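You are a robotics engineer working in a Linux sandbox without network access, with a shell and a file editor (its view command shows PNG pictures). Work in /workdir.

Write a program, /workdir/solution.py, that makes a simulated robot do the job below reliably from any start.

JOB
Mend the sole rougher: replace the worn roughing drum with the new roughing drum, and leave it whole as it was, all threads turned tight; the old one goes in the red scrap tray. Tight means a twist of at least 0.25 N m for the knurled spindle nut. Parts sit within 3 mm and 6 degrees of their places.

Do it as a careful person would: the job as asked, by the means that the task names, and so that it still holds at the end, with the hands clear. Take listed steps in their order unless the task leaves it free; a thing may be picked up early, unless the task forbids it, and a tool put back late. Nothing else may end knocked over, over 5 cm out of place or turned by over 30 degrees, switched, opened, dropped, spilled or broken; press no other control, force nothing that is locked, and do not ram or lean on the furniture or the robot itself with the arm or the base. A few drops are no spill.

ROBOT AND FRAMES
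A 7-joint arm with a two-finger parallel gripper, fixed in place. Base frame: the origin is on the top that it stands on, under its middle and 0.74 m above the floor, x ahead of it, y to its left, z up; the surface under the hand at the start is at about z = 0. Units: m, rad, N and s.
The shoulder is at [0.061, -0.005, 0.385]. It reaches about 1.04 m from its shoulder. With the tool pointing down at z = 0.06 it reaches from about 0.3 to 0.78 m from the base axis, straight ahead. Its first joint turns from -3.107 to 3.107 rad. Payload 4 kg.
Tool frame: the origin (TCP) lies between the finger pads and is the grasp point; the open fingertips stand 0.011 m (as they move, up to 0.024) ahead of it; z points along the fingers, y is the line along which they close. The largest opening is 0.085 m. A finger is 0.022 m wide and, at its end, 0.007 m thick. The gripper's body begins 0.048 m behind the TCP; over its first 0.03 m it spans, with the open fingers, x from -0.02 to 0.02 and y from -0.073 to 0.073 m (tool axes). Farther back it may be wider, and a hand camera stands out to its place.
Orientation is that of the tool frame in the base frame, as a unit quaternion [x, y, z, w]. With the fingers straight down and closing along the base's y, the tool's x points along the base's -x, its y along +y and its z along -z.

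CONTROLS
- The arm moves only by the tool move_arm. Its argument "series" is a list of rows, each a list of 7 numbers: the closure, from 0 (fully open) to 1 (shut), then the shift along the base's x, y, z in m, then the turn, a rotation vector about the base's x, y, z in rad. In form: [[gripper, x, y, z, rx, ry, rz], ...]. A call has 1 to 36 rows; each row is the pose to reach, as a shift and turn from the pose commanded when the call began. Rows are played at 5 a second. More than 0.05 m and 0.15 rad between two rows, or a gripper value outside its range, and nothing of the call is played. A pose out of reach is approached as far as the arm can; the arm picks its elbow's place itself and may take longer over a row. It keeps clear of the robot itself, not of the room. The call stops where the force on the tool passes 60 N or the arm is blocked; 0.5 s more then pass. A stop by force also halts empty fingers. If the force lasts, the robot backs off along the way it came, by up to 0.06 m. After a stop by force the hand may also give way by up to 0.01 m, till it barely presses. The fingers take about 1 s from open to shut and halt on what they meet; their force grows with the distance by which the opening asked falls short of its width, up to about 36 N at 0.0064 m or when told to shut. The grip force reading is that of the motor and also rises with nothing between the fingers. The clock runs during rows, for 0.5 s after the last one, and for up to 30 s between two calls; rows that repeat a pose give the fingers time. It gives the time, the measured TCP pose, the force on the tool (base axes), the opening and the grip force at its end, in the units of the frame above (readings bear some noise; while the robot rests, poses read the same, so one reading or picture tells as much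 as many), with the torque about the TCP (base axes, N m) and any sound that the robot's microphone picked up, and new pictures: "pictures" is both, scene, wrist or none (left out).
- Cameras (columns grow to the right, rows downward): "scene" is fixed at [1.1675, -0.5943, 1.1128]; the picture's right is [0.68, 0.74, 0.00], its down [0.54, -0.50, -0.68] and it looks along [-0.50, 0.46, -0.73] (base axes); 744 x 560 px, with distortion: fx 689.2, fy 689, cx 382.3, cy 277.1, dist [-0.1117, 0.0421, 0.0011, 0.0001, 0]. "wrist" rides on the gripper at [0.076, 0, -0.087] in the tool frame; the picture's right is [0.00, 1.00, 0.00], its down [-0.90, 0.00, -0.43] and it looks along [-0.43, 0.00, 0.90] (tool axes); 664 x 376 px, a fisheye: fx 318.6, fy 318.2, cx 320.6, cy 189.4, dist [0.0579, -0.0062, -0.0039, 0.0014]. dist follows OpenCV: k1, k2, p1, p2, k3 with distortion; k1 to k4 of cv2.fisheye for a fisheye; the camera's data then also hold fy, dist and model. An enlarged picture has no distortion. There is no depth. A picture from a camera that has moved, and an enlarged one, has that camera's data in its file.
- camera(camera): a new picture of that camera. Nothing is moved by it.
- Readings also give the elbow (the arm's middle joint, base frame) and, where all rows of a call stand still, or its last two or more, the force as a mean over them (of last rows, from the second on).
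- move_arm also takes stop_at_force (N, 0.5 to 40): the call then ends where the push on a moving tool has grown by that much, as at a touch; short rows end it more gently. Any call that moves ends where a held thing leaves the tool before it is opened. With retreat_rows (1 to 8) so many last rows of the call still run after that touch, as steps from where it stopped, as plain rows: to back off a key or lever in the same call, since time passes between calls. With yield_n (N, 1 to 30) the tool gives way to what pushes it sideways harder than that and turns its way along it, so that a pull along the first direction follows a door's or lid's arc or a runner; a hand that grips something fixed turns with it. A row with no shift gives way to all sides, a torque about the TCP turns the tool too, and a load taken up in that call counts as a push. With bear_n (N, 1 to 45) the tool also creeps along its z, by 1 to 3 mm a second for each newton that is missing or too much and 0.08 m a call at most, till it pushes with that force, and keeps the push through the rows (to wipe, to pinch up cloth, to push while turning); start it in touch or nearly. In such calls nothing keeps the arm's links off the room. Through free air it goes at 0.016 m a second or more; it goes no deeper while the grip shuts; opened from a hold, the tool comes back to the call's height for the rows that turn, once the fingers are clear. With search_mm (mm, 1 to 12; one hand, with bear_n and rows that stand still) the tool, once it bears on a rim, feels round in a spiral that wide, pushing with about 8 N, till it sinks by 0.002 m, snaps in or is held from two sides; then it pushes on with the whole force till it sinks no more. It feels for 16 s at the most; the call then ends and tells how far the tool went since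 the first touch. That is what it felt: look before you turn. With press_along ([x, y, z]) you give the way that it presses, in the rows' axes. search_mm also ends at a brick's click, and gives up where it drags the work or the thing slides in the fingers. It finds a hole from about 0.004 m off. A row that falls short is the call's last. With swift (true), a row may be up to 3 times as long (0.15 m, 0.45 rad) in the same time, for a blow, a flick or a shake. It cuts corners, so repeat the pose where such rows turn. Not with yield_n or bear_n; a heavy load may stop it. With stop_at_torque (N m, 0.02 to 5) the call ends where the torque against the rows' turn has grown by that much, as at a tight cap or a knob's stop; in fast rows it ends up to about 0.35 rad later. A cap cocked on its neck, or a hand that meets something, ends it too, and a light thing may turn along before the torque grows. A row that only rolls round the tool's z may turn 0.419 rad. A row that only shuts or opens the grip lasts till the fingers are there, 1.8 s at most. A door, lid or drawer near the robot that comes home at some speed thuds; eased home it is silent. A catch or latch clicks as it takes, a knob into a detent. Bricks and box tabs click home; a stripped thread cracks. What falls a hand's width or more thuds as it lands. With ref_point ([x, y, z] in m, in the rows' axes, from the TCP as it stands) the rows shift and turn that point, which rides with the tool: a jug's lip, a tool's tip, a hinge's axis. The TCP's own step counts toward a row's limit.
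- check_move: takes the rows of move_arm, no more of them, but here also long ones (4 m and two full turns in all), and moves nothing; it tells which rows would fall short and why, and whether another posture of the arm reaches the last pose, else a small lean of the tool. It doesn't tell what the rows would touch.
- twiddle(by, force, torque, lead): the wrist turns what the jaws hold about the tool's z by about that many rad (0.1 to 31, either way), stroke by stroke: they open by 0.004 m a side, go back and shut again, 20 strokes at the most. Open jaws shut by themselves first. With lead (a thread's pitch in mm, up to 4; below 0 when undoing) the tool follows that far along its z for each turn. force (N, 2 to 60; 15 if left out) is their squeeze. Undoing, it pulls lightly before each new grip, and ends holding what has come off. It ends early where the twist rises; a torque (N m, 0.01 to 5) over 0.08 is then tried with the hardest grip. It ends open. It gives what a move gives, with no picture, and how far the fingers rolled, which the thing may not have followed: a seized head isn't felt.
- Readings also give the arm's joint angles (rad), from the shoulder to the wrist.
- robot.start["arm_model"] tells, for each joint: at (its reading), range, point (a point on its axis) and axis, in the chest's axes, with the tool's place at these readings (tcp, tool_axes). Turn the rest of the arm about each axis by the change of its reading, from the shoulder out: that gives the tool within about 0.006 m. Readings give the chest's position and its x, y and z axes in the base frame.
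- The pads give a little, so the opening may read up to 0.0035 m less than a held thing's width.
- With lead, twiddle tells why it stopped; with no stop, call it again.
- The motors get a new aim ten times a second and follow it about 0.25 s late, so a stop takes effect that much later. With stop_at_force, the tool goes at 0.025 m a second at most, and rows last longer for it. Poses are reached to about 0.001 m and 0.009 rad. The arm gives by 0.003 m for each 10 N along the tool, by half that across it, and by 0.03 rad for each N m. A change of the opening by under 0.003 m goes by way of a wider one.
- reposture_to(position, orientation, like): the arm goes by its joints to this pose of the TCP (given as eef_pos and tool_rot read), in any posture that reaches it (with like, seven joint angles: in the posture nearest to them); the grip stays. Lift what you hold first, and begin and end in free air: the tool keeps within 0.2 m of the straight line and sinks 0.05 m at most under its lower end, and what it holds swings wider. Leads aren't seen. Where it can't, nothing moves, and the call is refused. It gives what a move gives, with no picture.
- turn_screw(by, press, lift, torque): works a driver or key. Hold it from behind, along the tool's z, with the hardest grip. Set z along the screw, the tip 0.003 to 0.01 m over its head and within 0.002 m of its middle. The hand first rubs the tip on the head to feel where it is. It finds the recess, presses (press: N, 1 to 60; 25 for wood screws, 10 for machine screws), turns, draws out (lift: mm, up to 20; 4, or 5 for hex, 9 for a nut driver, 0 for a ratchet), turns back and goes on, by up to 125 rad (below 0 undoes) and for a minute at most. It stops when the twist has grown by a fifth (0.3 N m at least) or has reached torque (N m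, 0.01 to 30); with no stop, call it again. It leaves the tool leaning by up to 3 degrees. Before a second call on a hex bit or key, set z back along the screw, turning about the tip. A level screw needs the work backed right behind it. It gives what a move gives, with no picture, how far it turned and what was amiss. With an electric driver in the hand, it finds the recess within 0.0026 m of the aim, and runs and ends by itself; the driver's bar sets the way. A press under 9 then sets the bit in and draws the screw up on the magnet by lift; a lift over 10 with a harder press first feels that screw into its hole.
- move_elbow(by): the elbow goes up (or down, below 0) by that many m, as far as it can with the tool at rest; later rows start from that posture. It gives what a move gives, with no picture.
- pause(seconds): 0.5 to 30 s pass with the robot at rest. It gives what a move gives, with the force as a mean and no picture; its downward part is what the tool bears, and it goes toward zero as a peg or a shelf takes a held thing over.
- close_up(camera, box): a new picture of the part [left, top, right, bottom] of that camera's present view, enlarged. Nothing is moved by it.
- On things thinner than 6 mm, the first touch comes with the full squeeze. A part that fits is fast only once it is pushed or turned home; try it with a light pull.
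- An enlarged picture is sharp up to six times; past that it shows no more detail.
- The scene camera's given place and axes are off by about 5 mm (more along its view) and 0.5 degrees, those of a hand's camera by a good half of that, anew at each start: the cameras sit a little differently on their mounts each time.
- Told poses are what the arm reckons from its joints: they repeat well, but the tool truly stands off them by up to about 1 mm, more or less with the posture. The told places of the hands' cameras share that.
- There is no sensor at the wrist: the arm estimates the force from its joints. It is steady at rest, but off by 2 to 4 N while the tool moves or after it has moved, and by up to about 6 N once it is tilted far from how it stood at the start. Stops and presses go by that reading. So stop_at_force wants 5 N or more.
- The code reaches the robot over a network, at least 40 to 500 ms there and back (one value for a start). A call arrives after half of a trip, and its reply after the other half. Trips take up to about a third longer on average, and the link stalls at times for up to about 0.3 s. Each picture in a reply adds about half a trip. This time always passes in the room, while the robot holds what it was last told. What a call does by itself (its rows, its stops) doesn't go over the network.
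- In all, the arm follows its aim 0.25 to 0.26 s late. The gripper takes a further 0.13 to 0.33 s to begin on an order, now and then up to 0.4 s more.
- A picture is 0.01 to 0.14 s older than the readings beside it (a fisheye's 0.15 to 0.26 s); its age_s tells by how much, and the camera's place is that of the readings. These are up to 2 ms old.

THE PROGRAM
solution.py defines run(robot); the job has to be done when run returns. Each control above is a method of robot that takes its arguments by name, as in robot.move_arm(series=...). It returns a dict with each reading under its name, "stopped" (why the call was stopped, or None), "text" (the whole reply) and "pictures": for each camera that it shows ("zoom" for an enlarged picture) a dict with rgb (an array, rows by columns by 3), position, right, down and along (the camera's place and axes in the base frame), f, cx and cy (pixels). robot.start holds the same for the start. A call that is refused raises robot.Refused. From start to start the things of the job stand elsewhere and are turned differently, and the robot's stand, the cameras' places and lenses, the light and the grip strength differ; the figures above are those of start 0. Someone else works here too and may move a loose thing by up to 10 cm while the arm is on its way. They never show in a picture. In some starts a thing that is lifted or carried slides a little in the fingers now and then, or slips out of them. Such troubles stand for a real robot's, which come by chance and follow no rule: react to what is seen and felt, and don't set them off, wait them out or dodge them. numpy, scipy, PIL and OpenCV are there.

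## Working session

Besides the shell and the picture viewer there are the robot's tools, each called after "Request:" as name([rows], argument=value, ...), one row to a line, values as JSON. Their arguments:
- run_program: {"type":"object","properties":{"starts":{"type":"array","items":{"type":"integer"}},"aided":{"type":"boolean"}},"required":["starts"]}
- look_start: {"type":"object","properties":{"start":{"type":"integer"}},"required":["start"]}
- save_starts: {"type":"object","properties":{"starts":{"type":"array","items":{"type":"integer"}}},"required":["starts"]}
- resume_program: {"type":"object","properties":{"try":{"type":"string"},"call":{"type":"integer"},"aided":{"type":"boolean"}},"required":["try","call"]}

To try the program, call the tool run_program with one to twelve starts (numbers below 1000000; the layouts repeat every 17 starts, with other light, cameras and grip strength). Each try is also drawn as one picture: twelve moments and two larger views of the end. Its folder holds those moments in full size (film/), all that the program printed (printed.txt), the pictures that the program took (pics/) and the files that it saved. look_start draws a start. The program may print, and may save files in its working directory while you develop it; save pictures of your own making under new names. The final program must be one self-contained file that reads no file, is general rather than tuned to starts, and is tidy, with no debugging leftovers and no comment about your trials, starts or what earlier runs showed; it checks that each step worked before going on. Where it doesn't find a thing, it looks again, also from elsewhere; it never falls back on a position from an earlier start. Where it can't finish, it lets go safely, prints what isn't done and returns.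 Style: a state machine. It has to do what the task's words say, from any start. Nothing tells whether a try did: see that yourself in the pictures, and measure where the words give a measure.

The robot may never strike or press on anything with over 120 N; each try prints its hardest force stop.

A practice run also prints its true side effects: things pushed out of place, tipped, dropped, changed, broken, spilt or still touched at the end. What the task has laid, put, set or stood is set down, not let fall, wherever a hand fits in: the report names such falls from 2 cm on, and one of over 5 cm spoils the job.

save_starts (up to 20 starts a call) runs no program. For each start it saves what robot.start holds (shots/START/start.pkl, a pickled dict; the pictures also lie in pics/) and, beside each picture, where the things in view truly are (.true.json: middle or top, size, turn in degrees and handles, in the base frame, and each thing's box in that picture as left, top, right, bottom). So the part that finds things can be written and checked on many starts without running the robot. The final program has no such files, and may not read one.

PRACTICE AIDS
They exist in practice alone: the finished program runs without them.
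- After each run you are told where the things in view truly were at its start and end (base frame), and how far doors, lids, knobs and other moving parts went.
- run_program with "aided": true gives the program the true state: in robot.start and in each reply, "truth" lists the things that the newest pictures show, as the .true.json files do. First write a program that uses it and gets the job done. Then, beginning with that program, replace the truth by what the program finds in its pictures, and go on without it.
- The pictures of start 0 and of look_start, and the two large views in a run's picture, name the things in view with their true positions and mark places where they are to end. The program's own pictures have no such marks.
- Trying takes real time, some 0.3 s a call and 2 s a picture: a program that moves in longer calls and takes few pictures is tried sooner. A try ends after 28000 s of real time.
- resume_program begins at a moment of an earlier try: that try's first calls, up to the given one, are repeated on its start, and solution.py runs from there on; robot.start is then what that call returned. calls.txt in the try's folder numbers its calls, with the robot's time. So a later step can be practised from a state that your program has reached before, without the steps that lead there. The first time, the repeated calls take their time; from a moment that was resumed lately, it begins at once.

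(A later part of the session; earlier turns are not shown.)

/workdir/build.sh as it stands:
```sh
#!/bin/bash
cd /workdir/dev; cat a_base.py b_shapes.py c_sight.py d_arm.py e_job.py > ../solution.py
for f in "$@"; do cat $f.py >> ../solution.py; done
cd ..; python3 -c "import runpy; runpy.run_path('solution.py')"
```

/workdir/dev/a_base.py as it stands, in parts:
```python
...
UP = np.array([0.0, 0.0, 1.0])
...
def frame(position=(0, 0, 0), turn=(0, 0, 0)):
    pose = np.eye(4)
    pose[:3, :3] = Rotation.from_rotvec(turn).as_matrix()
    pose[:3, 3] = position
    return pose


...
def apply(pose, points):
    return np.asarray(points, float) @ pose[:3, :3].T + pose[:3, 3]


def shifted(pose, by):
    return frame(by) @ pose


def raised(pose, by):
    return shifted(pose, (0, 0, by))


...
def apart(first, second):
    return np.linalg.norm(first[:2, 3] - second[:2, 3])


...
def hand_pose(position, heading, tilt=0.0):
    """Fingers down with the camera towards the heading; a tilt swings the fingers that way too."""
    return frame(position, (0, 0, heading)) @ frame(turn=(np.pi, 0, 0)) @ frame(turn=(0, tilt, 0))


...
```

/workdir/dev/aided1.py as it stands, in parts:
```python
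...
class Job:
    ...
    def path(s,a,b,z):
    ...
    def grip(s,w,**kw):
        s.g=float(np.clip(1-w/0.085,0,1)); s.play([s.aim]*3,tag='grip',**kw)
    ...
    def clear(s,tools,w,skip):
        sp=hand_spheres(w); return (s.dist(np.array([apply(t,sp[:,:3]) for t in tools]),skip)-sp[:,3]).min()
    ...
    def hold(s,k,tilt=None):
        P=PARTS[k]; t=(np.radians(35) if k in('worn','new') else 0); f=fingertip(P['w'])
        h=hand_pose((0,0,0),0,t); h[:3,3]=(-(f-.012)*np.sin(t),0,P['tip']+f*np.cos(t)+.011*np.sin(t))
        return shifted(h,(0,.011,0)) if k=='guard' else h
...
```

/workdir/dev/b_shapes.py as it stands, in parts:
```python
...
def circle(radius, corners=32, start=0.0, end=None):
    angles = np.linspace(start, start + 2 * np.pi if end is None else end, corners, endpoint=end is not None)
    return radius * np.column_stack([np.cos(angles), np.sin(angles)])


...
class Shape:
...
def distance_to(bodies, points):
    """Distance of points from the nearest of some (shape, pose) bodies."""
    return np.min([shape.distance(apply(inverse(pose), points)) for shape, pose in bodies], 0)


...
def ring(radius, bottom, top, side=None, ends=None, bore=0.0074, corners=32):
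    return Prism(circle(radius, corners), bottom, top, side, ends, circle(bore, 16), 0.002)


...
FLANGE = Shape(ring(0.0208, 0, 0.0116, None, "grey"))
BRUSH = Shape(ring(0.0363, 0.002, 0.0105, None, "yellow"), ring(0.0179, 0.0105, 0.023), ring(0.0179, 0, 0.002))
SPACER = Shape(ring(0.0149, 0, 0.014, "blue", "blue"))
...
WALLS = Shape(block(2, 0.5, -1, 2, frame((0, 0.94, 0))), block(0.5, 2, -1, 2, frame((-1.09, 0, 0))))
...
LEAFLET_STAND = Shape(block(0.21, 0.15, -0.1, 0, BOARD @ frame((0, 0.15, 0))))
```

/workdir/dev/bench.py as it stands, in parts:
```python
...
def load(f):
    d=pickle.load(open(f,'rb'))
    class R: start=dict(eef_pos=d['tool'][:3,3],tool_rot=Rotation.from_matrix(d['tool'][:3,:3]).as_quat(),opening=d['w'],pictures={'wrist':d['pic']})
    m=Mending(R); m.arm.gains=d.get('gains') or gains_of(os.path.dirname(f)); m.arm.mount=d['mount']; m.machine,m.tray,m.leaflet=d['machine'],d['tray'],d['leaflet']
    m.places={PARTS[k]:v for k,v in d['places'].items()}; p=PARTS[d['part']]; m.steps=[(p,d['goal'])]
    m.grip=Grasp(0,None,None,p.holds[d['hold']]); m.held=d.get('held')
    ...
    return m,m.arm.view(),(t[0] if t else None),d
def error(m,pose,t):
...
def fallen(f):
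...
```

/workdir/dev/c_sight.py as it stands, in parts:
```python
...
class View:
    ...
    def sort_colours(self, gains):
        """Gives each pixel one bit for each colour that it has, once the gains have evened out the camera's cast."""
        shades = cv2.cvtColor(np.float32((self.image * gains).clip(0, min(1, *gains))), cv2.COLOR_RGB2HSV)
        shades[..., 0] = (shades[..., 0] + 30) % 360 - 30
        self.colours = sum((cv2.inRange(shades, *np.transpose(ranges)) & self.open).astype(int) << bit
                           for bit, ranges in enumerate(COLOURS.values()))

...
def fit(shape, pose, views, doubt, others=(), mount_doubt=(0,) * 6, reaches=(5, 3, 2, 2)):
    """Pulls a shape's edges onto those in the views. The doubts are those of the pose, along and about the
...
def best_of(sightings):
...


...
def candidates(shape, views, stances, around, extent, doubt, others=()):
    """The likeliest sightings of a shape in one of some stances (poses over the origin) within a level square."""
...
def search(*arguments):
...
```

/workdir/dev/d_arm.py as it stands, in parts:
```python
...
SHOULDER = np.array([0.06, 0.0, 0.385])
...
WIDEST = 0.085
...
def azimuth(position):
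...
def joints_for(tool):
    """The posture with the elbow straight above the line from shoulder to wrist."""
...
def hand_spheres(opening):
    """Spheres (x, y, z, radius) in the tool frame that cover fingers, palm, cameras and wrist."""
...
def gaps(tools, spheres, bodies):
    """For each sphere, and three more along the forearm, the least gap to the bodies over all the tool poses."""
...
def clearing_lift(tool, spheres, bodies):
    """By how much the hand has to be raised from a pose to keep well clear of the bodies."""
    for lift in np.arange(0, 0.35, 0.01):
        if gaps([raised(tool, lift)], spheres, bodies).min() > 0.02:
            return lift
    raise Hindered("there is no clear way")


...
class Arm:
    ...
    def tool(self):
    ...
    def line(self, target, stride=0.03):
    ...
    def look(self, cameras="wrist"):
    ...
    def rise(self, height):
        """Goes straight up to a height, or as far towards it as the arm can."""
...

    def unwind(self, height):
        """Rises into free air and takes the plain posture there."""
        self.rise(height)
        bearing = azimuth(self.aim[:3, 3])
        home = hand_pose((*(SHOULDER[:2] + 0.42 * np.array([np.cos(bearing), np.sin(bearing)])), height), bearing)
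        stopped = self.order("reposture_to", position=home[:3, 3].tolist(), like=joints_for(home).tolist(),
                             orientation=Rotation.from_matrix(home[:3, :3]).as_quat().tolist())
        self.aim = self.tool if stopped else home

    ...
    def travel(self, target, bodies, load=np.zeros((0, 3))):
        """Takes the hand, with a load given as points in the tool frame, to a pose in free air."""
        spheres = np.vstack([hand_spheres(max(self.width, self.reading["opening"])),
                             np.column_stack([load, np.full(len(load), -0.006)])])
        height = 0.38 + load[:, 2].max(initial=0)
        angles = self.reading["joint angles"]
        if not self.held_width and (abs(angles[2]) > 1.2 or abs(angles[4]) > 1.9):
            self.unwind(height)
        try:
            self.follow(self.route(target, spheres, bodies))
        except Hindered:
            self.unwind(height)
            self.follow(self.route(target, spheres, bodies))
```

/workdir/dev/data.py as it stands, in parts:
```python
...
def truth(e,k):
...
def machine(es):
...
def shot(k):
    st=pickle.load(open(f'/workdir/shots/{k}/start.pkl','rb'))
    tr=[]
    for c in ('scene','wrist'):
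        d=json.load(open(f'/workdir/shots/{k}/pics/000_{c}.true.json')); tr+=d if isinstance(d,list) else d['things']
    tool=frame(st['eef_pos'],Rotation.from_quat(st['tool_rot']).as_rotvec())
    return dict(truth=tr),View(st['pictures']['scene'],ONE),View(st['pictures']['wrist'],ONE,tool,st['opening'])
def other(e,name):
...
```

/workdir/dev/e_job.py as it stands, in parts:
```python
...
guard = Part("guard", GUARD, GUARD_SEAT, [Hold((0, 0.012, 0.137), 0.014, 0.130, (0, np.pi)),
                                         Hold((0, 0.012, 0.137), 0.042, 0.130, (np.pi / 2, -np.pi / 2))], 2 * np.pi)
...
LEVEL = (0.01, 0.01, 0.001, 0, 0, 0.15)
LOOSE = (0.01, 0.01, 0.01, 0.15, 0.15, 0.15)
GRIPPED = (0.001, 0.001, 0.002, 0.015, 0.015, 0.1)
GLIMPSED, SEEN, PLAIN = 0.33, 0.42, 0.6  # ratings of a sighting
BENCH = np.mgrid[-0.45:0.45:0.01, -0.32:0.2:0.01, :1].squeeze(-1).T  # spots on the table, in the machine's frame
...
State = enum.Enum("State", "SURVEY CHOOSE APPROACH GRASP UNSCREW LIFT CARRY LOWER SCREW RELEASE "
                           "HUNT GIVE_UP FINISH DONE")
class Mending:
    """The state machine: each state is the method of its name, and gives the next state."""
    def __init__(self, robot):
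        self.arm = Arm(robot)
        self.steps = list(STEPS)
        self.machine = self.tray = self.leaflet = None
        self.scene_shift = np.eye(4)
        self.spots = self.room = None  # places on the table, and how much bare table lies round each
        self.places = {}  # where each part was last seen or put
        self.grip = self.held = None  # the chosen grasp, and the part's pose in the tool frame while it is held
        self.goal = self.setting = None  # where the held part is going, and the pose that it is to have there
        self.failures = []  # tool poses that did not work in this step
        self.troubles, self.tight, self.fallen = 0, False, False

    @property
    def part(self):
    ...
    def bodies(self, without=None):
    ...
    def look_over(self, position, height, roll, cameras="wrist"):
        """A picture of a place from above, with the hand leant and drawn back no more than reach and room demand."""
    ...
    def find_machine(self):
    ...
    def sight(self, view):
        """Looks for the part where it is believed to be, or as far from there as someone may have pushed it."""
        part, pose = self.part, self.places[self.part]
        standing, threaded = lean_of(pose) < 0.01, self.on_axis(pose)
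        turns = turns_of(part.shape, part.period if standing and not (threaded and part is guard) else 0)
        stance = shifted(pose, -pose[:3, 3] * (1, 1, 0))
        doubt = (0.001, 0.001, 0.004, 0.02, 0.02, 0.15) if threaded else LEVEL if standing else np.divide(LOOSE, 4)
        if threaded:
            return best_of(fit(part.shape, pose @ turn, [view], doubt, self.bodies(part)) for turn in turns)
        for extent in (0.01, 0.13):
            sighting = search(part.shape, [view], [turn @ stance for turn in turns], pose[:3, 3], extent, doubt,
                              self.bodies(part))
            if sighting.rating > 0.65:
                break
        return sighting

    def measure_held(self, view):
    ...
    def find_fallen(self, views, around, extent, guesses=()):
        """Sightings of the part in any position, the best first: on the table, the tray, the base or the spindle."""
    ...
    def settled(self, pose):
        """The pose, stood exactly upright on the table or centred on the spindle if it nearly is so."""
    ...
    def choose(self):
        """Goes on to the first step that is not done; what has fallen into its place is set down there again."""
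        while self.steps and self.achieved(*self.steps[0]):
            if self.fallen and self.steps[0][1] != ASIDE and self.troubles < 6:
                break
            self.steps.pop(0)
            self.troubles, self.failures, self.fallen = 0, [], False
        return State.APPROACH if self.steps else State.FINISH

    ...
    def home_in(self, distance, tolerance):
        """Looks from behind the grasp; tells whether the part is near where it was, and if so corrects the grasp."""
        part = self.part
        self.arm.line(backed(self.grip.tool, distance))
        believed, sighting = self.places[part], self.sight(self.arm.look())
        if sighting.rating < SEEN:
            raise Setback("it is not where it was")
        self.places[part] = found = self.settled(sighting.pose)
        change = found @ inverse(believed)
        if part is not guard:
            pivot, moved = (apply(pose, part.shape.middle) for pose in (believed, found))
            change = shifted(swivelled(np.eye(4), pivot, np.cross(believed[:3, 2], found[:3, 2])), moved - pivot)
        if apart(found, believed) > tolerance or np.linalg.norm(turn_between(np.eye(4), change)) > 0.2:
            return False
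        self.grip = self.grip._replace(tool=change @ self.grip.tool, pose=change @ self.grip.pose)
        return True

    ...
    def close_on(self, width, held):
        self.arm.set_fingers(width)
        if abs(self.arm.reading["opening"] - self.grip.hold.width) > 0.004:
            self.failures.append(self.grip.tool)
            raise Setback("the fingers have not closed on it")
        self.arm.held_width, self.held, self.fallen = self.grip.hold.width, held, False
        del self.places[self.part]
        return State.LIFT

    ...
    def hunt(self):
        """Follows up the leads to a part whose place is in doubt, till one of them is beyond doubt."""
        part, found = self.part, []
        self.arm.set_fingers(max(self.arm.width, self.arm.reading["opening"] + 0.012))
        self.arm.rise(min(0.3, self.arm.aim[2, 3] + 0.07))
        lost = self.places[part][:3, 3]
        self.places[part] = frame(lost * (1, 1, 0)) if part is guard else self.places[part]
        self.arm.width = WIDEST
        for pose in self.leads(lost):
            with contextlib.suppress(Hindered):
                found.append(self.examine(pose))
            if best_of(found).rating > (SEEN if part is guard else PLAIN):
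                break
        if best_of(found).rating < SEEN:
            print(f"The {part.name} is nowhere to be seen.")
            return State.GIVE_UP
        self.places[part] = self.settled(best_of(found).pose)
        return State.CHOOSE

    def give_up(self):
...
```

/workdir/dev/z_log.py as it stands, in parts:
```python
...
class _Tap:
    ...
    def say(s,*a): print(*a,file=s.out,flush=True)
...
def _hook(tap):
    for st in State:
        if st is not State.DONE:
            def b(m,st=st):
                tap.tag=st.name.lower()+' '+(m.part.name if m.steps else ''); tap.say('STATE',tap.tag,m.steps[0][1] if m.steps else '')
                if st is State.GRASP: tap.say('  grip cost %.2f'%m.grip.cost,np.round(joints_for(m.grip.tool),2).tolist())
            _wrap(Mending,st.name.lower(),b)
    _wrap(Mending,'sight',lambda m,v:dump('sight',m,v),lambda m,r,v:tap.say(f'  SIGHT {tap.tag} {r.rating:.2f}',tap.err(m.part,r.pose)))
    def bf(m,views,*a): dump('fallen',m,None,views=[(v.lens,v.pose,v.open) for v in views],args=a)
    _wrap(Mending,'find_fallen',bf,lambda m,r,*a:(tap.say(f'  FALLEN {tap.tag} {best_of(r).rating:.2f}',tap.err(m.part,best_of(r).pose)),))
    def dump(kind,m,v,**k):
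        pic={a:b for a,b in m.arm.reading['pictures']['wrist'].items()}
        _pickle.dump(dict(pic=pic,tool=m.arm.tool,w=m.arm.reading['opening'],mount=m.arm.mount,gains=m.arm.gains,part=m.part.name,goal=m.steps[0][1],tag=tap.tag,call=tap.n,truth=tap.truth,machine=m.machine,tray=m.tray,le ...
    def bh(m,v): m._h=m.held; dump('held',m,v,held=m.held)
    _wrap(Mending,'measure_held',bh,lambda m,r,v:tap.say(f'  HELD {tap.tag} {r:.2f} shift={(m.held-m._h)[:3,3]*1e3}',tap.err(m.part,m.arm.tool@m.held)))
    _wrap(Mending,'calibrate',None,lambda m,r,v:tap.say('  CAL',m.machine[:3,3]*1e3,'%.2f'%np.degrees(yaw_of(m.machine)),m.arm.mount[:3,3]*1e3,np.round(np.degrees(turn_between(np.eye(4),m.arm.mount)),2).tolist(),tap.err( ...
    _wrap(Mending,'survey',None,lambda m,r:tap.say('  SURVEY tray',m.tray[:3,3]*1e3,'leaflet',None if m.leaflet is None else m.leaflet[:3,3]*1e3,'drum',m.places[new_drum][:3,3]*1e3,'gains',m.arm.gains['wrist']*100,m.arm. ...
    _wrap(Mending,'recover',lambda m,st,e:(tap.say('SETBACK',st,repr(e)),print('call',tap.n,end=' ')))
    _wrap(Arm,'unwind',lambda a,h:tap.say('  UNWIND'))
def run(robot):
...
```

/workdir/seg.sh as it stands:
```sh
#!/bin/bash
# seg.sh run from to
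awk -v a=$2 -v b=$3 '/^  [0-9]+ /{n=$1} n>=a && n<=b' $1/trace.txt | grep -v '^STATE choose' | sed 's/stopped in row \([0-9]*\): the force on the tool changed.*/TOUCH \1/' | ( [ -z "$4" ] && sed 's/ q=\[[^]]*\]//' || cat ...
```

```bash
cd /workdir; cp -r dev dev_bak4; python3 - <<'E'
p='dev/c_sight.py'
s=open(p).read()
old='''        shades[..., 0] = (shades[..., 0] + 30) % 360 - 30
'''
new='''        tint = np.interp(shades[..., 2], (0.25, 0.32), (0.13, 0))  # what dark faces take on from their surroundings
        shades[..., 0], shades[..., 1] = (shades[..., 0] + 30) % 360 - 30, np.maximum(shades[..., 1] - tint, 0)
'''
assert old in s
open(p,'w').write(s.replace(old,new))
E
cat > /tmp/b1.py <<'E'
exec(open('/workdir/dev/bench.py').read())
cases=[]
for f in sorted(glob.glob('/workdir/runs/035*/sight_*.pkl')+glob.glob('/workdir/runs/035*/held_*.pkl')):
    d=pickle.load(open(f,'rb'))
    if d['part']!='brass brush' or '411' in f: continue
    m,v,t,d=load(f); pose=m.places[brush] if 'sight' in f else m.arm.tool@m.held
    v.grains={}; cases.append((d['tag'].split()[0],[v],pose,m.bodies(brush),t,LEVEL if 'sight' in f else GRIPPED,m))
    if len(cases)>50: break
print(t)
for n in (110,141,177,206,253):
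    m,vs,t,d=fallen(f'/workdir/runs/035_start411/fallen_{n:03d}.pkl'); cases.append(('fallen',vs,best_of(m.find_fallen(vs,*d['args'])).pose,m.bodies(brush),t,LOOSE,m))
def B(r,a,b,top,low,side=None,hub=.0179):
    return Shape(ring(r,a,b,side,"yellow"),ring(hub,b,top),*([ring(hub,0,a)] if low else []))
for args in [(.0363,.002,.0105,.023,1),(.0363,.001,.0105,.023,1),(.0363,0,.0105,.023,0),(.0363,0,.0105,.023,0,'yellow'),(.0363,0,.011,.0235,0,'yellow'),(.0363,0,.0115,.024,0,'yellow'),(.0363,.001,.0115,.024,0,'yellow'),(.0363,.001,.0115,.024,1,'yellow'),(.0358,0,.0105,.023,0,'yellow')]:
    S=B(*args); R=collections.defaultdict(list)
    for tag,vs,pose,others,t,doubt,m in cases:
        s=fit(S,pose,vs,doubt,others); R[tag].append((s.rating,*((apply(s.pose,(0,0,.012))-t['centre'])*1e3)))
    print(args,{k:np.round(np.array(v).mean(0)[[0,3]],3).tolist() for k,v in R.items()})
E
OMP_NUM_THREADS=1 python3 /tmp/b1.py
```

```text
{'name': 'brass brush', 'centre': [0.48, -0.145, 0.172], 'size': [0.072, 0.068, 0.024], 'yaw': -180.0, 'tilt': 0, 'foot_top_z': [0.16, 0.185]}
(0.0363, 0.002, 0.0105, 0.023, 1) {'carry': [0.529, 0.643], 'release': [0.752, -0.251], 'approach': [0.729, -0.136], 'fallen': [0.619, -0.412]}
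(0.0363, 0.001, 0.0105, 0.023, 1) {'carry': [0.543, 0.309], 'release': [0.761, -0.359], 'approach': [0.742, -0.294], 'fallen': [0.644, -0.868]}
(0.0363, 0, 0.0105, 0.023, 0) {'carry': [0.563, -0.084], 'release': [0.766, -0.514], 'approach': [0.749, -0.498], 'fallen': [0.672, -1.593]}
(0.0363, 0, 0.0105, 0.023, 0, 'yellow') {'carry': [0.563, -0.084], 'release': [0.766, -0.514], 'approach': [0.749, -0.498], 'fallen': [0.672, -1.593]}
(0.0363, 0, 0.011, 0.0235, 0, 'yellow') {'carry': [0.547, -0.312], 'release': [0.765, -0.964], 'approach': [0.749, -0.959], 'fallen': [0.672, -1.548]}
(0.0363, 0, 0.0115, 0.024, 0, 'yellow') {'carry': [0.531, -0.602], 'release': [0.761, -1.369], 'approach': [0.746, -1.396], 'fallen': [0.66, -1.545]}
(0.0363, 0.001, 0.0115, 0.024, 0, 'yellow') {'carry': [0.555, -0.66], 'release': [0.763, -1.273], 'approach': [0.746, -1.223], 'fallen': [0.674, -0.766]}
(0.0363, 0.001, 0.0115, 0.024, 1, 'yellow') {'carry': [0.526, -0.656], 'release': [0.763, -1.273], 'approach': [0.746, -1.222], 'fallen': [0.649, -0.814]}
(0.0358, 0, 0.0105, 0.023, 0, 'yellow') {'carry': [0.573, 1.257], 'release': [0.757, 1.075], 'approach': [0.737, 0.909], 'fallen': [0.657, -0.82]}
```

```bash
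cd /workdir; python3 - <<'E'
def sub(p,old,new):
    s=open(p).read(); assert s.count(old)==1,(p,old); open(p,'w').write(s.replace(old,new))
sub('dev/b_shapes.py','''BRUSH = Shape(ring(0.0363, 0.002, 0.0105, None, "yellow"), ring(0.0179, 0.0105, 0.023), ring(0.0179, 0, 0.002))''',
'''BRUSH = Shape(ring(0.0363, 0.0005, 0.0106, "yellow", "yellow"), ring(0.0179, 0.0106, 0.0231))''')
sub('dev/d_arm.py','''    """By how much the hand has to be raised from a pose to keep well clear of the bodies."""
    for lift in np.arange(0, 0.35, 0.01):
        if gaps([raised(tool, lift)], spheres, bodies).min() > 0.02:
            return lift
''','''    """By how much the hand has to be raised from a pose to keep well clear of the bodies, or at least clear."""
    for margin, lift in itertools.product((0.02, 0), np.arange(0, 0.35, 0.01)):
        if gaps([raised(tool, lift)], spheres, bodies).min() > margin:
            return lift
''')
sub('dev/d_arm.py','''    def unwind(self, height):
        """Rises into free air and takes the plain posture there."""
        self.rise(height)
        bearing = azimuth(self.aim[:3, 3])
        home = hand_pose((*(SHOULDER[:2] + 0.42 * np.array([np.cos(bearing), np.sin(bearing)])), height), bearing)
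''','''    def unwind(self, height, bodies):
        """Rises, draws away from the walls into free air and takes the plain posture there."""
        self.rise(height)
        places = np.column_stack([SHOULDER[:2] + circle(0.42, 50, -2.5, 2.5), np.full(50, height)])
        places = places[distance_to(bodies, places + 0.15 * UP) > 0.18]
        place = min(places, key=lambda place: np.linalg.norm(place - self.aim[:3, 3]), default=self.aim[:3, 3])
        with contextlib.suppress(Hindered):
            self.line(shifted(self.aim, place - self.aim[:3, 3]))
        home = hand_pose(place, azimuth(place))
''')
s=open('dev/d_arm.py').read(); s=s.replace('self.unwind(height)','self.unwind(height, bodies)'); open('dev/d_arm.py','w').write(s)
sub('dev/z_log.py',"lambda a,h:tap.say('  UNWIND')","lambda a,h,b:tap.say('  UNWIND')")
sub('dev/e_job.py','''        for extent in (0.01, 0.13):
            sighting = search(part.shape, [view], [turn @ stance for turn in turns], pose[:3, 3], extent, doubt,
                              self.bodies(part))
            if sighting.rating > 0.65:
                break
        return sighting
''','''        found = [fit(part.shape, pose, [view], doubt, self.bodies(part))]
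        for extent in (0.01, 0.13):
            found += candidates(part.shape, [view], [turn @ stance for turn in turns], pose[:3, 3], extent, doubt,
                                self.bodies(part))
            if best_of(found).rating > 0.65:
                break
        return best_of(found)
''')
sub('dev/e_job.py','''        believed, sighting = self.places[part], self.sight(self.arm.look())
        if sighting.rating < SEEN:
''','''        believed, sighting = self.places[part], self.sight(self.arm.look())
        if self.examined and sighting.rating < PLAIN:  # one poor view does not outweigh those from three sides
            return True
        if sighting.rating < SEEN:
''')
sub('dev/e_job.py','''        self.troubles, self.tight, self.fallen = 0, False, False
''','''        self.troubles, self.tight = 0, False
        self.fallen = self.examined = False  # what has befallen the part since it was last gripped
''')
sub('dev/e_job.py','''            self.troubles, self.failures, self.fallen = 0, [], False
''','''            self.troubles, self.failures, self.fallen, self.examined = 0, [], False, False
''')
sub('dev/e_job.py','''        self.arm.held_width, self.held, self.fallen = self.grip.hold.width, held, False
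''','''        self.arm.held_width, self.held, self.fallen, self.examined = self.grip.hold.width, held, False, False
''')
sub('dev/e_job.py','''        self.places[part] = self.settled(best_of(found).pose)
        return State.CHOOSE
''','''        self.places[part], self.examined = self.settled(best_of(found).pose), True
        return State.CHOOSE
''')
E
./build.sh
cat > /tmp/ex.py <<'E'
exec(open('/workdir/dev/bench.py').read())
import sys
k=int(sys.argv[1]); fs=[]
for f in sorted(sum((glob.glob(f'/workdir/runs/{a}/fallen_*.pkl') for a in sys.argv[2:]),[])):
    if len(pickle.load(open(f,'rb'))['args'])==3: fs.append(f)
for f in fs[k::2]:
    m,vs,t,d=fallen(f); s=best_of(m.find_fallen(vs,*d['args'])); e,l=error(m,s.pose,t)
    print(f[14:],'|',m.part.name,'|','%.2f'%s.rating,'|','none' if t is None else '%.1f'%np.linalg.norm(e),'|',s.pose is not None and apply(s.pose,m.part.shape.middle)*1e3,flush=True)
E
export OMP_NUM_THREADS=1; (python3 /tmp/ex.py 0 '02[78]*' '03*' > /tmp/ex0.txt & python3 /tmp/ex.py 1 '02[78]*' '03*' > /tmp/ex1.txt; wait); cat > /tmp/exs.py <<'E'
import collections
R=collections.defaultdict(list)
for l in sorted(open('/tmp/ex0.txt').readlines()+open('/tmp/ex1.txt').readlines()):
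    f,p,r,e,at=[x.strip() for x in l.split('|')]; r=float(r)
    k='none' if e=='none' else 'true' if float(e)<3 else 'near' if float(e)<15 else 'false'
    R[p,k].append(r)
    if k in('false','none') and r>.47: print(l.strip())
for k,v in sorted(R.items()): print(k,sorted(v))
E
python3 /tmp/exs.py
```

```text
('brass brush', 'false') [0.04, 0.04, 0.06, 0.1, 0.11, 0.11, 0.12, 0.12, 0.12, 0.13, 0.13, 0.14, 0.17, 0.17, 0.18, 0.18, 0.18, 0.18, 0.19, 0.19, 0.21, 0.21, 0.22, 0.23, 0.24, 0.24]
('brass brush', 'true') [0.65, 0.66, 0.66, 0.67, 0.68, 0.68, 0.69, 0.69, 0.7, 0.7, 0.7, 0.75]
('clamp flange', 'false') [0.27, 0.27, 0.29, 0.3, 0.3, 0.32, 0.35, 0.35, 0.35, 0.35, 0.37, 0.37, 0.41, 0.43, 0.45]
('clamp flange', 'true') [0.79, 0.79, 0.8, 0.8, 0.8, 0.81, 0.81, 0.81, 0.83, 0.83]
('guard', 'true') [0.77]
('spacer', 'true') [0.77, 0.82, 0.85]
('spindle nut', 'false') [0.0, 0.0, 0.04, 0.05, 0.05, 0.06, 0.06, 0.07, 0.08, 0.08, 0.09, 0.11, 0.13, 0.14, 0.15, 0.16, 0.16, 0.16, 0.16, 0.17, 0.17, 0.2, 0.21, 0.23, 0.23, 0.24, 0.24, 0.25, 0.26, 0.26, 0.27, 0.29, 0.29, 0.3, 0.34, 0.37, 0.39, 0.4, 0.41, 0.43, 0.44, 0.44, 0.46, 0.46]
('spindle nut', 'near') [0.44, 0.53]
('spindle nut', 'true') [0.6, 0.61, 0.62, 0.62, 0.62, 0.79, 0.82]
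('worn drum', 'false') [0.0, 0.0, 0.0, 0.0, 0.0, 0.0, 0.0, 0.16, 0.16, 0.16, 0.18, 0.19, 0.19, 0.2, 0.25, 0.28, 0.3]
('worn drum', 'true') [0.61, 0.77]
```

Request:
save_starts(starts=[340,341,342,343,344,345,346,347,348,349,350,351,352,353,354,355,356,357,358,359])

```text
shots/340: start.pkl, pics/000_scene.true.json, pics/000_wrist.true.json
shots/341: start.pkl, pics/000_scene.true.json, pics/000_wrist.true.json
shots/342: start.pkl, pics/000_scene.true.json, pics/000_wrist.true.json
shots/343: start.pkl, pics/000_scene.true.json, pics/000_wrist.true.json
shots/344: start.pkl, pics/000_scene.true.json, pics/000_wrist.true.json
shots/345: start.pkl, pics/000_scene.true.json, pics/000_wrist.true.json
shots/346: start.pkl, pics/000_scene.true.json, pics/000_wrist.true.json
shots/347: start.pkl, pics/000_scene.true.json, pics/000_wrist.true.json
shots/348: start.pkl, pics/000_scene.true.json, pics/000_wrist.true.json
shots/349: start.pkl, pics/000_scene.true.json, pics/000_wrist.true.json
shots/350: start.pkl, pics/000_scene.true.json, pics/000_wrist.true.json
shots/351: start.pkl, pics/000_scene.true.json, pics/000_wrist.true.json
shots/352: start.pkl, pics/000_scene.true.json, pics/000_wrist.true.json
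shots/353: start.pkl, pics/000_scene.true.json, pics/000_wrist.true.json
shots/354: start.pkl, pics/000_scene.true.json, pics/000_wrist.true.json
shots/355: start.pkl, pics/000_scene.true.json, pics/000_wrist.true.json
shots/356: start.pkl, pics/000_scene.true.json, pics/000_wrist.true.json
shots/357: start.pkl, pics/000_scene.true.json, pics/000_wrist.true.json
shots/358: start.pkl, pics/000_scene.true.json, pics/000_wrist.true.json
shots/359: start.pkl, pics/000_scene.true.json, pics/000_wrist.true.json
```

Request:
save_starts(starts=[360,361,362,363,364,365,366,367,368,369,370,371,372,373,374,375,376,377,378,421])

```text
shots/360: start.pkl, pics/000_scene.true.json, pics/000_wrist.true.json
shots/361: start.pkl, pics/000_scene.true.json, pics/000_wrist.true.json
shots/362: start.pkl, pics/000_scene.true.json, pics/000_wrist.true.json
shots/363: start.pkl, pics/000_scene.true.json, pics/000_wrist.true.json
shots/364: start.pkl, pics/000_scene.true.json, pics/000_wrist.true.json
shots/365: start.pkl, pics/000_scene.true.json, pics/000_wrist.true.json
shots/366: start.pkl, pics/000_scene.true.json, pics/000_wrist.true.json
shots/367: start.pkl, pics/000_scene.true.json, pics/000_wrist.true.json
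shots/368: start.pkl, pics/000_scene.true.json, pics/000_wrist.true.json
shots/369: start.pkl, pics/000_scene.true.json, pics/000_wrist.true.json
shots/370: start.pkl, pics/000_scene.true.json, pics/000_wrist.true.json
shots/371: start.pkl, pics/000_scene.true.json, pics/000_wrist.true.json
shots/372: start.pkl, pics/000_scene.true.json, pics/000_wrist.true.json
shots/373: start.pkl, pics/000_scene.true.json, pics/000_wrist.true.json
shots/374: start.pkl, pics/000_scene.true.json, pics/000_wrist.true.json
shots/375: start.pkl, pics/000_scene.true.json, pics/000_wrist.true.json
shots/376: start.pkl, pics/000_scene.true.json, pics/000_wrist.true.json
shots/377: start.pkl, pics/000_scene.true.json, pics/000_wrist.true.json
shots/378: start.pkl, pics/000_scene.true.json, pics/000_wrist.true.json
shots/421: start.pkl, pics/000_scene.true.json, pics/000_wrist.true.json
```

```bash
cd /workdir; sed -i 's/^GLIMPSED, SEEN, PLAIN = 0.33, 0.42, 0.6 /GLIMPSED, SEEN, PLAIN = 0.33, 0.42, 0.55 /' dev/e_job.py; grep -n "^GLIMPSED" dev/e_job.py; cat dev/plan.py; ls shots | tr '\n' ' '
```

```text
44:GLIMPSED, SEEN, PLAIN = 0.33, 0.42, 0.55  # ratings of a sighting
exec(open('/workdir/dev/data.py').read())
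import sys
class R: start=dict(eef_pos=[.4,0,.4],tool_rot=[0,1,0,0],opening=.085)
def setup(k):
    e,sc,wr=shot(k)
    m=Mending(R); g=truth(e,'guard'); m.machine=upright(*g[:2,3],0,yaw_of(g)); m.tray=other(e,'tray')
    L=other(e,'leaflet'); m.leaflet=L
    m.places={p:raised(m.machine,p.seat) for p in [worn_drum,*STACK]}; m.places[new_drum]=truth(e,'new')
    x, y = np.meshgrid(np.arange(-0.45, 0.45, 0.01), np.arange(-0.32, 0.2, 0.01))
    cells = apply(m.machine, np.column_stack([x.ravel(), y.ravel(), np.zeros(x.size)]))
    bare=(distance_to(m.bodies()+[(TRAY,m.tray)],cells+.003*UP)>0.005)&(y.ravel()>-.245)
    bare=np.pad(bare.reshape(x.shape),1).astype(np.uint8)
    m.spots,m.room=cells,0.01*cv2.distanceTransform(bare,cv2.DIST_L2,5)[1:-1,1:-1].ravel()
    def go(target):
        load=np.zeros((0,3)) if m.held is None else apply(m.held,m.part.shape.points[::5])
        sp=np.vstack([hand_spheres(m.arm.width),np.pad(load,((0,0),(0,1)))])
        m.arm.reading={'joint angles':joints_for(m.arm.aim)}
        try: n=len(m.arm.route(target,sp,ON_TABLE+m.bodies()))
        except Hindered: n='NOWAY'
        m.arm.aim=target; return n
    return m,go
def tilt(t): return np.arctan2(t[2,0],-t[2,2])
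if __name__=='__main__':
  for k in map(int,sys.argv[1:]):
    m,go=setup(k); print('==',k,m.machine[:2,3],'tray',m.tray[:2,3],'drum',m.places[new_drum][:2,3])
    m.arm.aim=hand_pose(m.machine[:3,3]+.38*UP,azimuth(m.machine[:3,3]))
    while m.steps:
        t=time.time()
        try:
            m.plan_grasp(); g=m.grip; m.arm.width=opening_for(g.hold)
            n1=go(backed(g.tool,.12)); m.held=inverse(g.tool)@g.pose; del m.places[m.part]
            m.arm.aim=raised(g.tool,m.hover_height(g.pose))
            tool=m.plan_setting(); n2=go(raised(tool,m.hover_height(m.setting)))
        except Setback as e: print('   FAIL',m.part.name,e); break
        if m.goal==ASIDE: print('     ',m.part.name,'room %.3f reach %.2f strain %.2f'%(m.room_at(m.setting[None,:3,3],m.part)[0],np.linalg.norm(m.setting[:2,3]-SHOULDER[:2]),strain(tool)))
        bad=m.goal!=m.steps[0][1] or 'NOWAY' in (n1,n2)
        if bad or 'drum' in m.part.name or g.cost>2.5 or strain(tool)>1.2: print('  ',m.part.name,m.goal,'BAD' if bad else '','cost %.2f tilt %.2f'%(g.cost,tilt(g.tool)),joints_for(g.tool)[[1,3,5,6]],'->',joints_for(tool)[[1,3,5,6]],n1,n2,'%.1fs'%(time.time()-t))
        m.places[m.part]=m.setting; m.held=None; m.arm.aim=backed(tool,.07); m.steps.pop(0)
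0 1 10 11 12 13 14 15 16 2 3 300 301 302 303 304 305 306 307 308 309 310 311 312 313 314 315 316 317 318 319 320 321 322 323 324 325 326 327 328 329 330 331 332 333 334 335 336 337 338 339 340 341 342 343 344 345 346 347 348 349 350 351 352 353 354 355 356 357 358 359 360 361 362 363 364 365 366 367 368 369 370 371 372 373 374 375 376 377 378 4 421 5 6 7 8 9 
```

```bash
cd /workdir; cat > dev/first.py <<'E'
exec(open('/workdir/dev/data.py').read())
import sys
class Fake:
    Refused=KeyError
    def __init__(s,st):
        s.start=st; s.tool=frame(st['eef_pos'],Rotation.from_quat(st['tool_rot']).as_rotvec()); s.q=st['joint angles']; s.path=[s.tool]; s.ev=[]
    def read(s): return dict(s.start,eef_pos=s.tool[:3,3],tool_rot=Rotation.from_matrix(s.tool[:3,:3]).as_quat(),stopped=None,text='',**{'joint angles':s.q})
    def move_arm(s,series,**k):
        t0=s.tool
        for r in series:
            t=frame(turn=r[4:])@t0; t[:3,3]=t0[:3,3]+r[1:4]; s.path.append(t)
        s.tool=t; s.q=joints_for(t); return s.read()
    def move_elbow(s,**k): return s.read()
    def reposture_to(s,position,orientation,like):
        s.ev.append('unwind %s'%np.round(position,2)); s.tool=frame(position,Rotation.from_quat(orientation).as_rotvec()); s.q=like; return s.read()
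ks=sorted(map(int,os.listdir('/workdir/shots')))[int(sys.argv[1])::2]
for k in ks:
    st=pickle.load(open(f'/workdir/shots/{k}/start.pkl','rb')); e,_,_=shot(k); r=Fake(st); m=Mending(r)
    g=truth(e,'guard')
    try:
        m.machine=m.find_machine(); m.places={guard:raised(m.machine,guard.seat)}; n0=len(r.path)
        for stop in ((0.38, -np.pi / 2), (0.26, -np.pi / 2), (0.26, 0), (0.26, np.pi / 2), (0.38, np.pi / 2),(.38,0)): m.look_over(m.machine[:3,3],*stop)
        res='ok'
    except Setback as x: res='FAIL %s'%x
    W=[(WALLS,m.machine)]; L=other(e,'leaflet'); sp=hand_spheres(WIDEST)
    print(k,k%17,res,'looked' if n0>1 else '','err %.0f'%(1e3*apart(g,m.machine)) if g is not None else 'no truth','start',r.path[0][:3,3],'wall start %.3f min %.3f'%(gaps(r.path[:1],sp,W).min(),gaps(r.path,sp,W).min()),'leaflet %.3f'%gaps(r.path,sp,[(LEAFLET_STAND,L)]).min() if L is not None else '',r.ev,flush=True)
E
export OMP_NUM_THREADS=1; (python3 dev/first.py 0 > /tmp/f0.txt 2>&1 & python3 dev/first.py 1 > /tmp/f1.txt 2>&1; wait); sort -k2,2n -k1,1n /tmp/f0.txt /tmp/f1.txt | cut -c1-150
```

```text
0 0 ok  err 18 start [ 0.43 -0.17  0.4 ] wall start 0.323 min 0.323  []
306 0 ok  err 3 start [ 0.55 -0.05  0.35] wall start 0.407 min 0.332 leaflet 0.235 []
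323 0 ok  err 4 start [0.49 0.09 0.33] wall start 0.273 min 0.268 leaflet 0.185 []
340 0 ok  err 3 start [ 0.3  -0.32  0.43] wall start 0.248 min 0.248  []
357 0 ok  err 4 start [0.47 0.24 0.43] wall start 0.114 min 0.114 leaflet 0.108 []
374 0 ok  err 8 start [0.46 0.04 0.4 ] wall start 0.312 min 0.295 leaflet 0.241 []
1 1 ok  err 2 start [0.47 0.03 0.38] wall start 0.334 min 0.312 leaflet 0.165 []
307 1 ok  err 21 start [0.54 0.07 0.36] wall start 0.303 min 0.293 leaflet 0.149 []
324 1 ok  err 10 start [ 0.43 -0.33  0.38] wall start 0.446 min 0.332  []
341 1 ok  err 13 start [ 0.47 -0.27  0.4 ] wall start 0.468 min 0.332  []
358 1 ok  err 2 start [ 0.49 -0.24  0.35] wall start 0.482 min 0.332  []
375 1 ok  err 3 start [ 0.46 -0.16  0.34] wall start 0.449 min 0.332 leaflet 0.167 []
2 2 ok  err 5 start [ 0.46 -0.18  0.37] wall start 0.429 min 0.333  []
308 2 ok  err 2 start [ 0.37 -0.36  0.39] wall start 0.403 min 0.333  []
325 2 ok  err 8 start [ 0.5  -0.01  0.36] wall start 0.316 min 0.316 leaflet 0.231 []
342 2 ok  err 2 start [ 0.3  -0.35  0.37] wall start 0.360 min 0.333  []
359 2 ok  err 2 start [0.49 0.24 0.4 ] wall start 0.067 min 0.067 leaflet 0.095 []
376 2 ok  err 6 start [ 0.54 -0.04  0.38] wall start 0.361 min 0.333 leaflet 0.219 []
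3 3 ok  err 6 start [ 0.54 -0.03  0.37] wall start 0.337 min 0.330 leaflet 0.206 []
309 3 ok  err 2 start [ 0.54 -0.05  0.35] wall start 0.310 min 0.310 leaflet 0.201 []
326 3 ok  err 2 start [0.45 0.11 0.43] wall start 0.437 min 0.332  ['unwind [0.47 0.11 0.38]']
343 3 ok  err 3 start [0.52 0.1  0.4 ] wall start 0.442 min 0.332  []
360 3 ok  err 2 start [0.51 0.17 0.33] wall start 0.489 min 0.332  []
377 3 ok  err 4 start [0.53 0.13 0.33] wall start 0.464 min 0.332  []
4 4 ok  err 18 start [0.52 0.19 0.34] wall start 0.473 min 0.332  []
310 4 ok  err 1 start [ 0.45 -0.21  0.35] wall start 0.300 min 0.300 leaflet 0.139 []
327 4 ok  err 2 start [ 0.27 -0.37  0.35] wall start 0.137 min 0.137 leaflet 0.063 []
344 4 ok  err 1 start [ 0.31 -0.34  0.4 ] wall start 0.176 min 0.176 leaflet 0.085 []
361 4 ok  err 2 start [ 0.4  -0.23  0.43] wall start 0.284 min 0.284 leaflet 0.150 []
378 4 ok  err 9 start [0.44 0.19 0.38] wall start 0.564 min 0.332  []
5 5 ok  err 5 start [ 0.02 -0.46  0.33] wall start 0.352 min 0.332 leaflet 0.177 []
311 5 ok  err 1 start [-0.25 -0.28  0.39] wall start 0.080 min 0.080  []
328 5 ok  err 1 start [-0.12 -0.36  0.4 ] wall start 0.205 min 0.205 leaflet 0.139 []
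345 5 ok  err 8 start [ 0.22 -0.4   0.42] wall start 0.534 min 0.332  []
362 5 ok  err 2 start [-0.24 -0.37  0.41] wall start 0.091 min 0.091 leaflet 0.095 []
6 6 ok  err 8 start [0.53 0.02 0.35] wall start 0.138 min 0.135 leaflet 0.111 ['unwind [0.48 0.02 0.38]']
312 6 ok  err 2 start [ 0.54 -0.07  0.38] wall start 0.225 min 0.225 leaflet 0.200 []
329 6 ok  err 26 start [0.54 0.06 0.35] wall start 0.113 min 0.113 leaflet 0.077 []
346 6 ok  err 7 start [ 0.54 -0.09  0.33] wall start 0.244 min 0.244 leaflet 0.199 []
363 6 ok  err 3 start [ 0.21 -0.41  0.4 ] wall start 0.263 min 0.263  []
7 7 ok  err 13 start [ 0.45 -0.3   0.37] wall start 0.411 min 0.333  []
313 7 ok  err 8 start [ 0.41 -0.15  0.41] wall start 0.352 min 0.333  []
330 7 ok  err 3 start [0.37 0.28 0.41] wall start 0.033 min 0.033 leaflet 0.093 []
347 7 ok  err 3 start [0.42 0.04 0.43] wall start 0.269 min 0.247 leaflet 0.227 ['unwind [0.48 0.06 0.38]']
364 7 ok  err 5 start [0.52 0.16 0.36] wall start 0.150 min 0.150 leaflet 0.133 []
8 8 ok  err 3 start [0.46 0.01 0.38] wall start 0.297 min 0.288 leaflet 0.209 ['unwind [0.48 0.02 0.38]']
314 8 ok  err 4 start [ 0.51 -0.12  0.38] wall start 0.402 min 0.333  []
331 8 ok  err 17 start [ 0.52 -0.15  0.34] wall start 0.443 min 0.333  []
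348 8 ok  err 6 start [ 0.33 -0.38  0.37] wall start 0.387 min 0.333  []
365 8 ok  err 10 start [ 0.28 -0.32  0.43] wall start 0.330 min 0.330  []
9 9 ok  err 5 start [0.49 0.23 0.35] wall start 0.084 min 0.084 leaflet 0.053 []
315 9 ok  err 4 start [0.54 0.04 0.35] wall start 0.268 min 0.268 leaflet 0.146 []
332 9 ok  err 2 start [0.49 0.24 0.4 ] wall start 0.070 min 0.070 leaflet 0.090 []
349 9 ok  err 8 start [ 0.57 -0.01  0.33] wall start 0.328 min 0.328 leaflet 0.162 []
366 9 ok  err 10 start [ 0.35 -0.3   0.38] wall start 0.379 min 0.333  []
10 10 ok  err 18 start [0.4  0.16 0.4 ] wall start 0.338 min 0.314 leaflet 0.155 []
316 10 ok  err 3 start [0.44 0.31 0.35] wall start 0.198 min 0.198 leaflet 0.065 []
333 10 ok  err 12 start [0.54 0.09 0.38] wall start 0.434 min 0.332  []
350 10 ok  err 6 start [0.43 0.15 0.38] wall start 0.353 min 0.321  []
367 10 ok  err 11 start [0.45 0.09 0.35] wall start 0.418 min 0.332  []
11 11 ok  err 9 start [ 0.32 -0.34  0.42] wall start 0.315 min 0.315  []
300 11 ok  err 5 start [0.5  0.21 0.35] wall start -0.001 min -0.001 leaflet 0.077 ['unwind [0.48 0.06 0.38]']
317 11 ok  err 6 start [ 0.49 -0.27  0.32] wall start 0.401 min 0.310 leaflet 0.182 []
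334 11 ok  err 8 start [ 0.47 -0.27  0.36] wall start 0.401 min 0.316 leaflet 0.174 []
351 11 ok  err 13 start [ 0.49 -0.09  0.37] wall start 0.292 min 0.292 leaflet 0.155 []
368 11 ok  err 6 start [0.45 0.11 0.43] wall start 0.099 min 0.099 leaflet 0.077 ['unwind [0.48 0.06 0.38]']
12 12 ok  err 2 start [0.5  0.22 0.33] wall start 0.297 min 0.284 leaflet 0.115 []
301 12 ok  err 17 start [0.49 0.24 0.4 ] wall start 0.251 min 0.251 leaflet 0.126 []
318 12 ok  err 23 start [ 0.49 -0.1   0.36] wall start 0.537 min 0.332  []
335 12 ok  err 2 start [0.29 0.36 0.39] wall start 0.152 min 0.152 leaflet 0.085 []
352 12 ok  err 6 start [0.5  0.21 0.32] wall start 0.292 min 0.281 leaflet 0.115 []
369 12 ok  err 13 start [ 0.5  -0.22  0.36] wall start 0.524 min 0.332  []
13 13 ok  err 3 start [ 0.42 -0.2   0.42] wall start 0.284 min 0.284 leaflet 0.198 []
302 13 ok  err 4 start [ 0.51 -0.2   0.33] wall start 0.304 min 0.292 leaflet 0.200 []
319 13 ok  err 9 start [0.46 0.05 0.37] wall start 0.115 min 0.115 leaflet 0.067 []
336 13 ok  err 2 start [ 0.54 -0.03  0.35] wall start 0.190 min 0.190 leaflet 0.058 []
353 13 ok  err 10 start [ 0.43 -0.17  0.43] wall start 0.258 min 0.258 leaflet 0.204 []
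370 13 ok  err 8 start [ 0.2  -0.4   0.43] wall start 0.256 min 0.256  []
421 13 ok  err 7 start [0.44 0.15 0.37] wall start 0.011 min 0.011 leaflet 0.069 []
14 14 ok  err 3 start [ 0.53 -0.12  0.41] wall start 0.305 min 0.305 leaflet 0.281 []
303 14 ok  err 16 start [0.52 0.15 0.41] wall start 0.055 min 0.055 leaflet 0.095 []
320 14 ok  err 12 start [0.52 0.15 0.36] wall start 0.052 min 0.052 leaflet 0.060 []
337 14 ok  err 1 start [0.45 0.07 0.41] wall start 0.140 min 0.140 leaflet 0.146 []
354 14 ok  err 3 start [0.54 0.05 0.36] wall start 0.159 min 0.159 leaflet 0.142 []
371 14 ok  err 6 start [ 0.42 -0.35  0.4 ] wall start 0.342 min 0.322  []
15 15 ok  err 9 start [ 0.43 -0.04  0.38] wall start 0.333 min 0.311 leaflet 0.196 ['unwind [ 0.48 -0.02  0.38]']
304 15 ok  err 3 start [ 0.45 -0.08  0.42] wall start 0.340 min 0.316  []
321 15 ok  err 4 start [ 0.43 -0.3   0.4 ] wall start 0.245 min 0.245 leaflet 0.176 []
338 15 ok  err 0 start [ 0.46 -0.3   0.37] wall start 0.262 min 0.262 leaflet 0.182 []
355 15 ok  err 2 start [0.46 0.03 0.39] wall start 0.378 min 0.313  []
372 15 ok  err 3 start [0.49 0.15 0.37] wall start 0.455 min 0.313  []
16 16 ok  err 8 start [ 0.57 -0.06  0.34] wall start 0.380 min 0.333 leaflet 0.224 []
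305 16 ok  err 20 start [ 0.47 -0.28  0.36] wall start 0.420 min 0.332  []
322 16 ok  err 1 start [ 0.52 -0.1   0.37] wall start 0.391 min 0.333 leaflet 0.231 []
339 16 ok  err 3 start [0.51 0.25 0.34] wall start 0.058 min 0.058 leaflet 0.055 []
356 16 ok  err 6 start [ 0.41 -0.21  0.41] wall start 0.353 min 0.333  []
373 16 ok  err 9 start [0.54 0.08 0.33] wall start 0.220 min 0.220 leaflet 0.129 []
```

```bash
cd /workdir; cat dev/mkres.py; python3 dev/mkres.py runs/035_start411/fallen_076.pkl 3 HUNT; cat dev/z_res.py | cut -c1-200; ./build.sh z_log z_res; ./seg.sh runs/035_start411 66 72
```

```text
# usage: mkres.py pkl n_steps_done state  -> dev/z_res.py
exec(open('/workdir/dev/bench.py').read())
import sys,base64
f=sys.argv[1]; m,v,t,d=load(f); run=os.path.dirname(f); es=entries(run)
m.spots=apply(m.machine,BENCH.reshape(-1,3)); places=m.places
m.places={guard:raised(m.machine,.034)}
vs=[cview(e,m.arm.mount) for e in es if e['tag'].startswith('survey') and e['cam']=='wrist'][:6]
m.balance('wrist',vs); m.map_table(vs)
S=dict(machine=m.machine,tray=m.tray,leaflet=m.leaflet,spots=m.spots,room=m.room); 
blob=base64.b64encode(pickle.dumps((S,{p.name:q for p,q in places.items()},m.arm.mount,m.arm.gains))).decode()
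open('/workdir/dev/z_res.py','w').write(f'''
import base64
def _survey(m):
    S,places,m.arm.mount,m.arm.gains=_pickle.loads(base64.b64decode("{blob}"))
    m.__dict__.update(S); m.places={{p:places[p.name] for p in [*STACK,worn_drum,new_drum] if p.name in places}}
    m.steps=m.steps[{sys.argv[2]}:]; m.fallen=True; m.arm.width=m.arm.reading['opening']
    return State.{sys.argv[3]}
Mending.survey=_survey
''')

import base64
def _survey(m):
    S,places,m.arm.mount,m.arm.gains=_pickle.loads(base64.b64decode("gASVrgIAAAAAAAAofZQojAdtYWNoaW5llIwWbnVtcHkuX2NvcmUubXVsdGlhcnJheZSMDF9yZWNvbnN0cnVjdJSTlIwFbnVtcHmUjAduZGFycmF5lJOUSwCFlEMBYpSHlFK
    m.__dict__.update(S); m.places={p:places[p.name] for p in [*STACK,worn_drum,new_drum] if p.name in places}
    m.steps=m.steps[3:]; m.fallen=True; m.arm.width=m.arm.reading['opening']
    return State.HUNT
Mending.survey=_survey
  66 move_arm[7] t=328.6 p=[0.5309, 0.0049, 0.1289] F=[1.1, 1.1, -0.4] w=0.0528 g=0.1 
  67 move_arm[3] t=331.0 p=[0.5309, 0.005, 0.1291] F=[1.3, 0.5, -0.9] w=0.0341 g=24.7 
STATE lift brass brush laid aside
  68 move_arm[5] t=332.6 p=[0.5312, 0.0054, 0.1967] F=[0.3, -0.1, -3.2] w=0.0341 g=25.2 
STATE carry brass brush laid aside
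  69 move_arm[10] t=335.4 p=[0.4531, 0.0983, 0.1356] F=[0.6, -0.1, -0.6] w=0.0279 g=0.1 
SETBACK State.CARRY Dropped('it has left the fingers')
STATE hunt brass brush laid aside
  70 move_arm[3] t=337.0 p=[0.4532, 0.0981, 0.1355] F=[-0.1, 0.3, -2.0] w=0.04 g=0.0 
  71 move_arm[4] t=338.5 p=[0.4527, 0.0982, 0.2056] F=[-1.3, 0.7, -1.3] w=0.04 g=0.0 
  72 move_arm[11] t=341.6 p=[0.4525, 0.0983, 0.3795] F=[0.6, 2.7, 0.0] w=0.0847 g=0.2 
```

Request:
resume_program(try="035_start411", call=70, aided=true)

```text
start 411: the program ran to its end; ended at 910 s after 206 calls; force stops 0; side effects: none; picture: runs/038_start411/film.png
truly, at the start (base frame, m): new roughing drum middle [0.43, 0.142, 0.018], turned -99.0 degrees; brass brush middle [0.53, 0.005, 0.104], turned -180.0 degrees; clamp flange middle [0.53, 0.005, 0.122], turned -180.0 degrees; spindle guard middle [0.53, -0.008, 0.107], turned 180.0 degrees; knurled spindle nut middle [0.53, 0.005, 0.137], turned -180.0 degrees; worn roughing drum middle [0.53, 0.005, 0.06], turned -180.0 degrees; red scrap tray top [0.327, 0.002, 0.004], turned 167.0 degrees; red scrap tray middle [0.327, 0.002, 0.02], turned 167.0 degrees; leaflet middle [0.467, -0.277, 0.133], turned -165.0 degrees
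truly, at the end (base frame, m): new roughing drum middle [0.53, 0.005, 0.06], turned -177.0 degrees; brass brush middle [0.53, 0.005, 0.104], turned -2.0 degrees; clamp flange middle [0.529, 0.005, 0.122], turned -168.0 degrees; spindle guard middle [0.53, -0.008, 0.107], turned 180.0 degrees; knurled spindle nut middle [0.53, 0.005, 0.137], turned -38.0 degrees; worn roughing drum middle [0.327, 0.001, 0.022], turned -60.0 degrees; red scrap tray top [0.327, 0.002, 0.004], turned 167.0 degrees; leaflet middle [0.467, -0.277, 0.133], turned -165.0 degrees; red scrap tray middle [0.327, 0.002, 0.02], turned 167.0 degrees
call 33 lower (brass brush): it has not come to rest in its place
call 38 lower (brass brush): it has not come to rest in its place
The sole rougher is mended.
cpu 18
```

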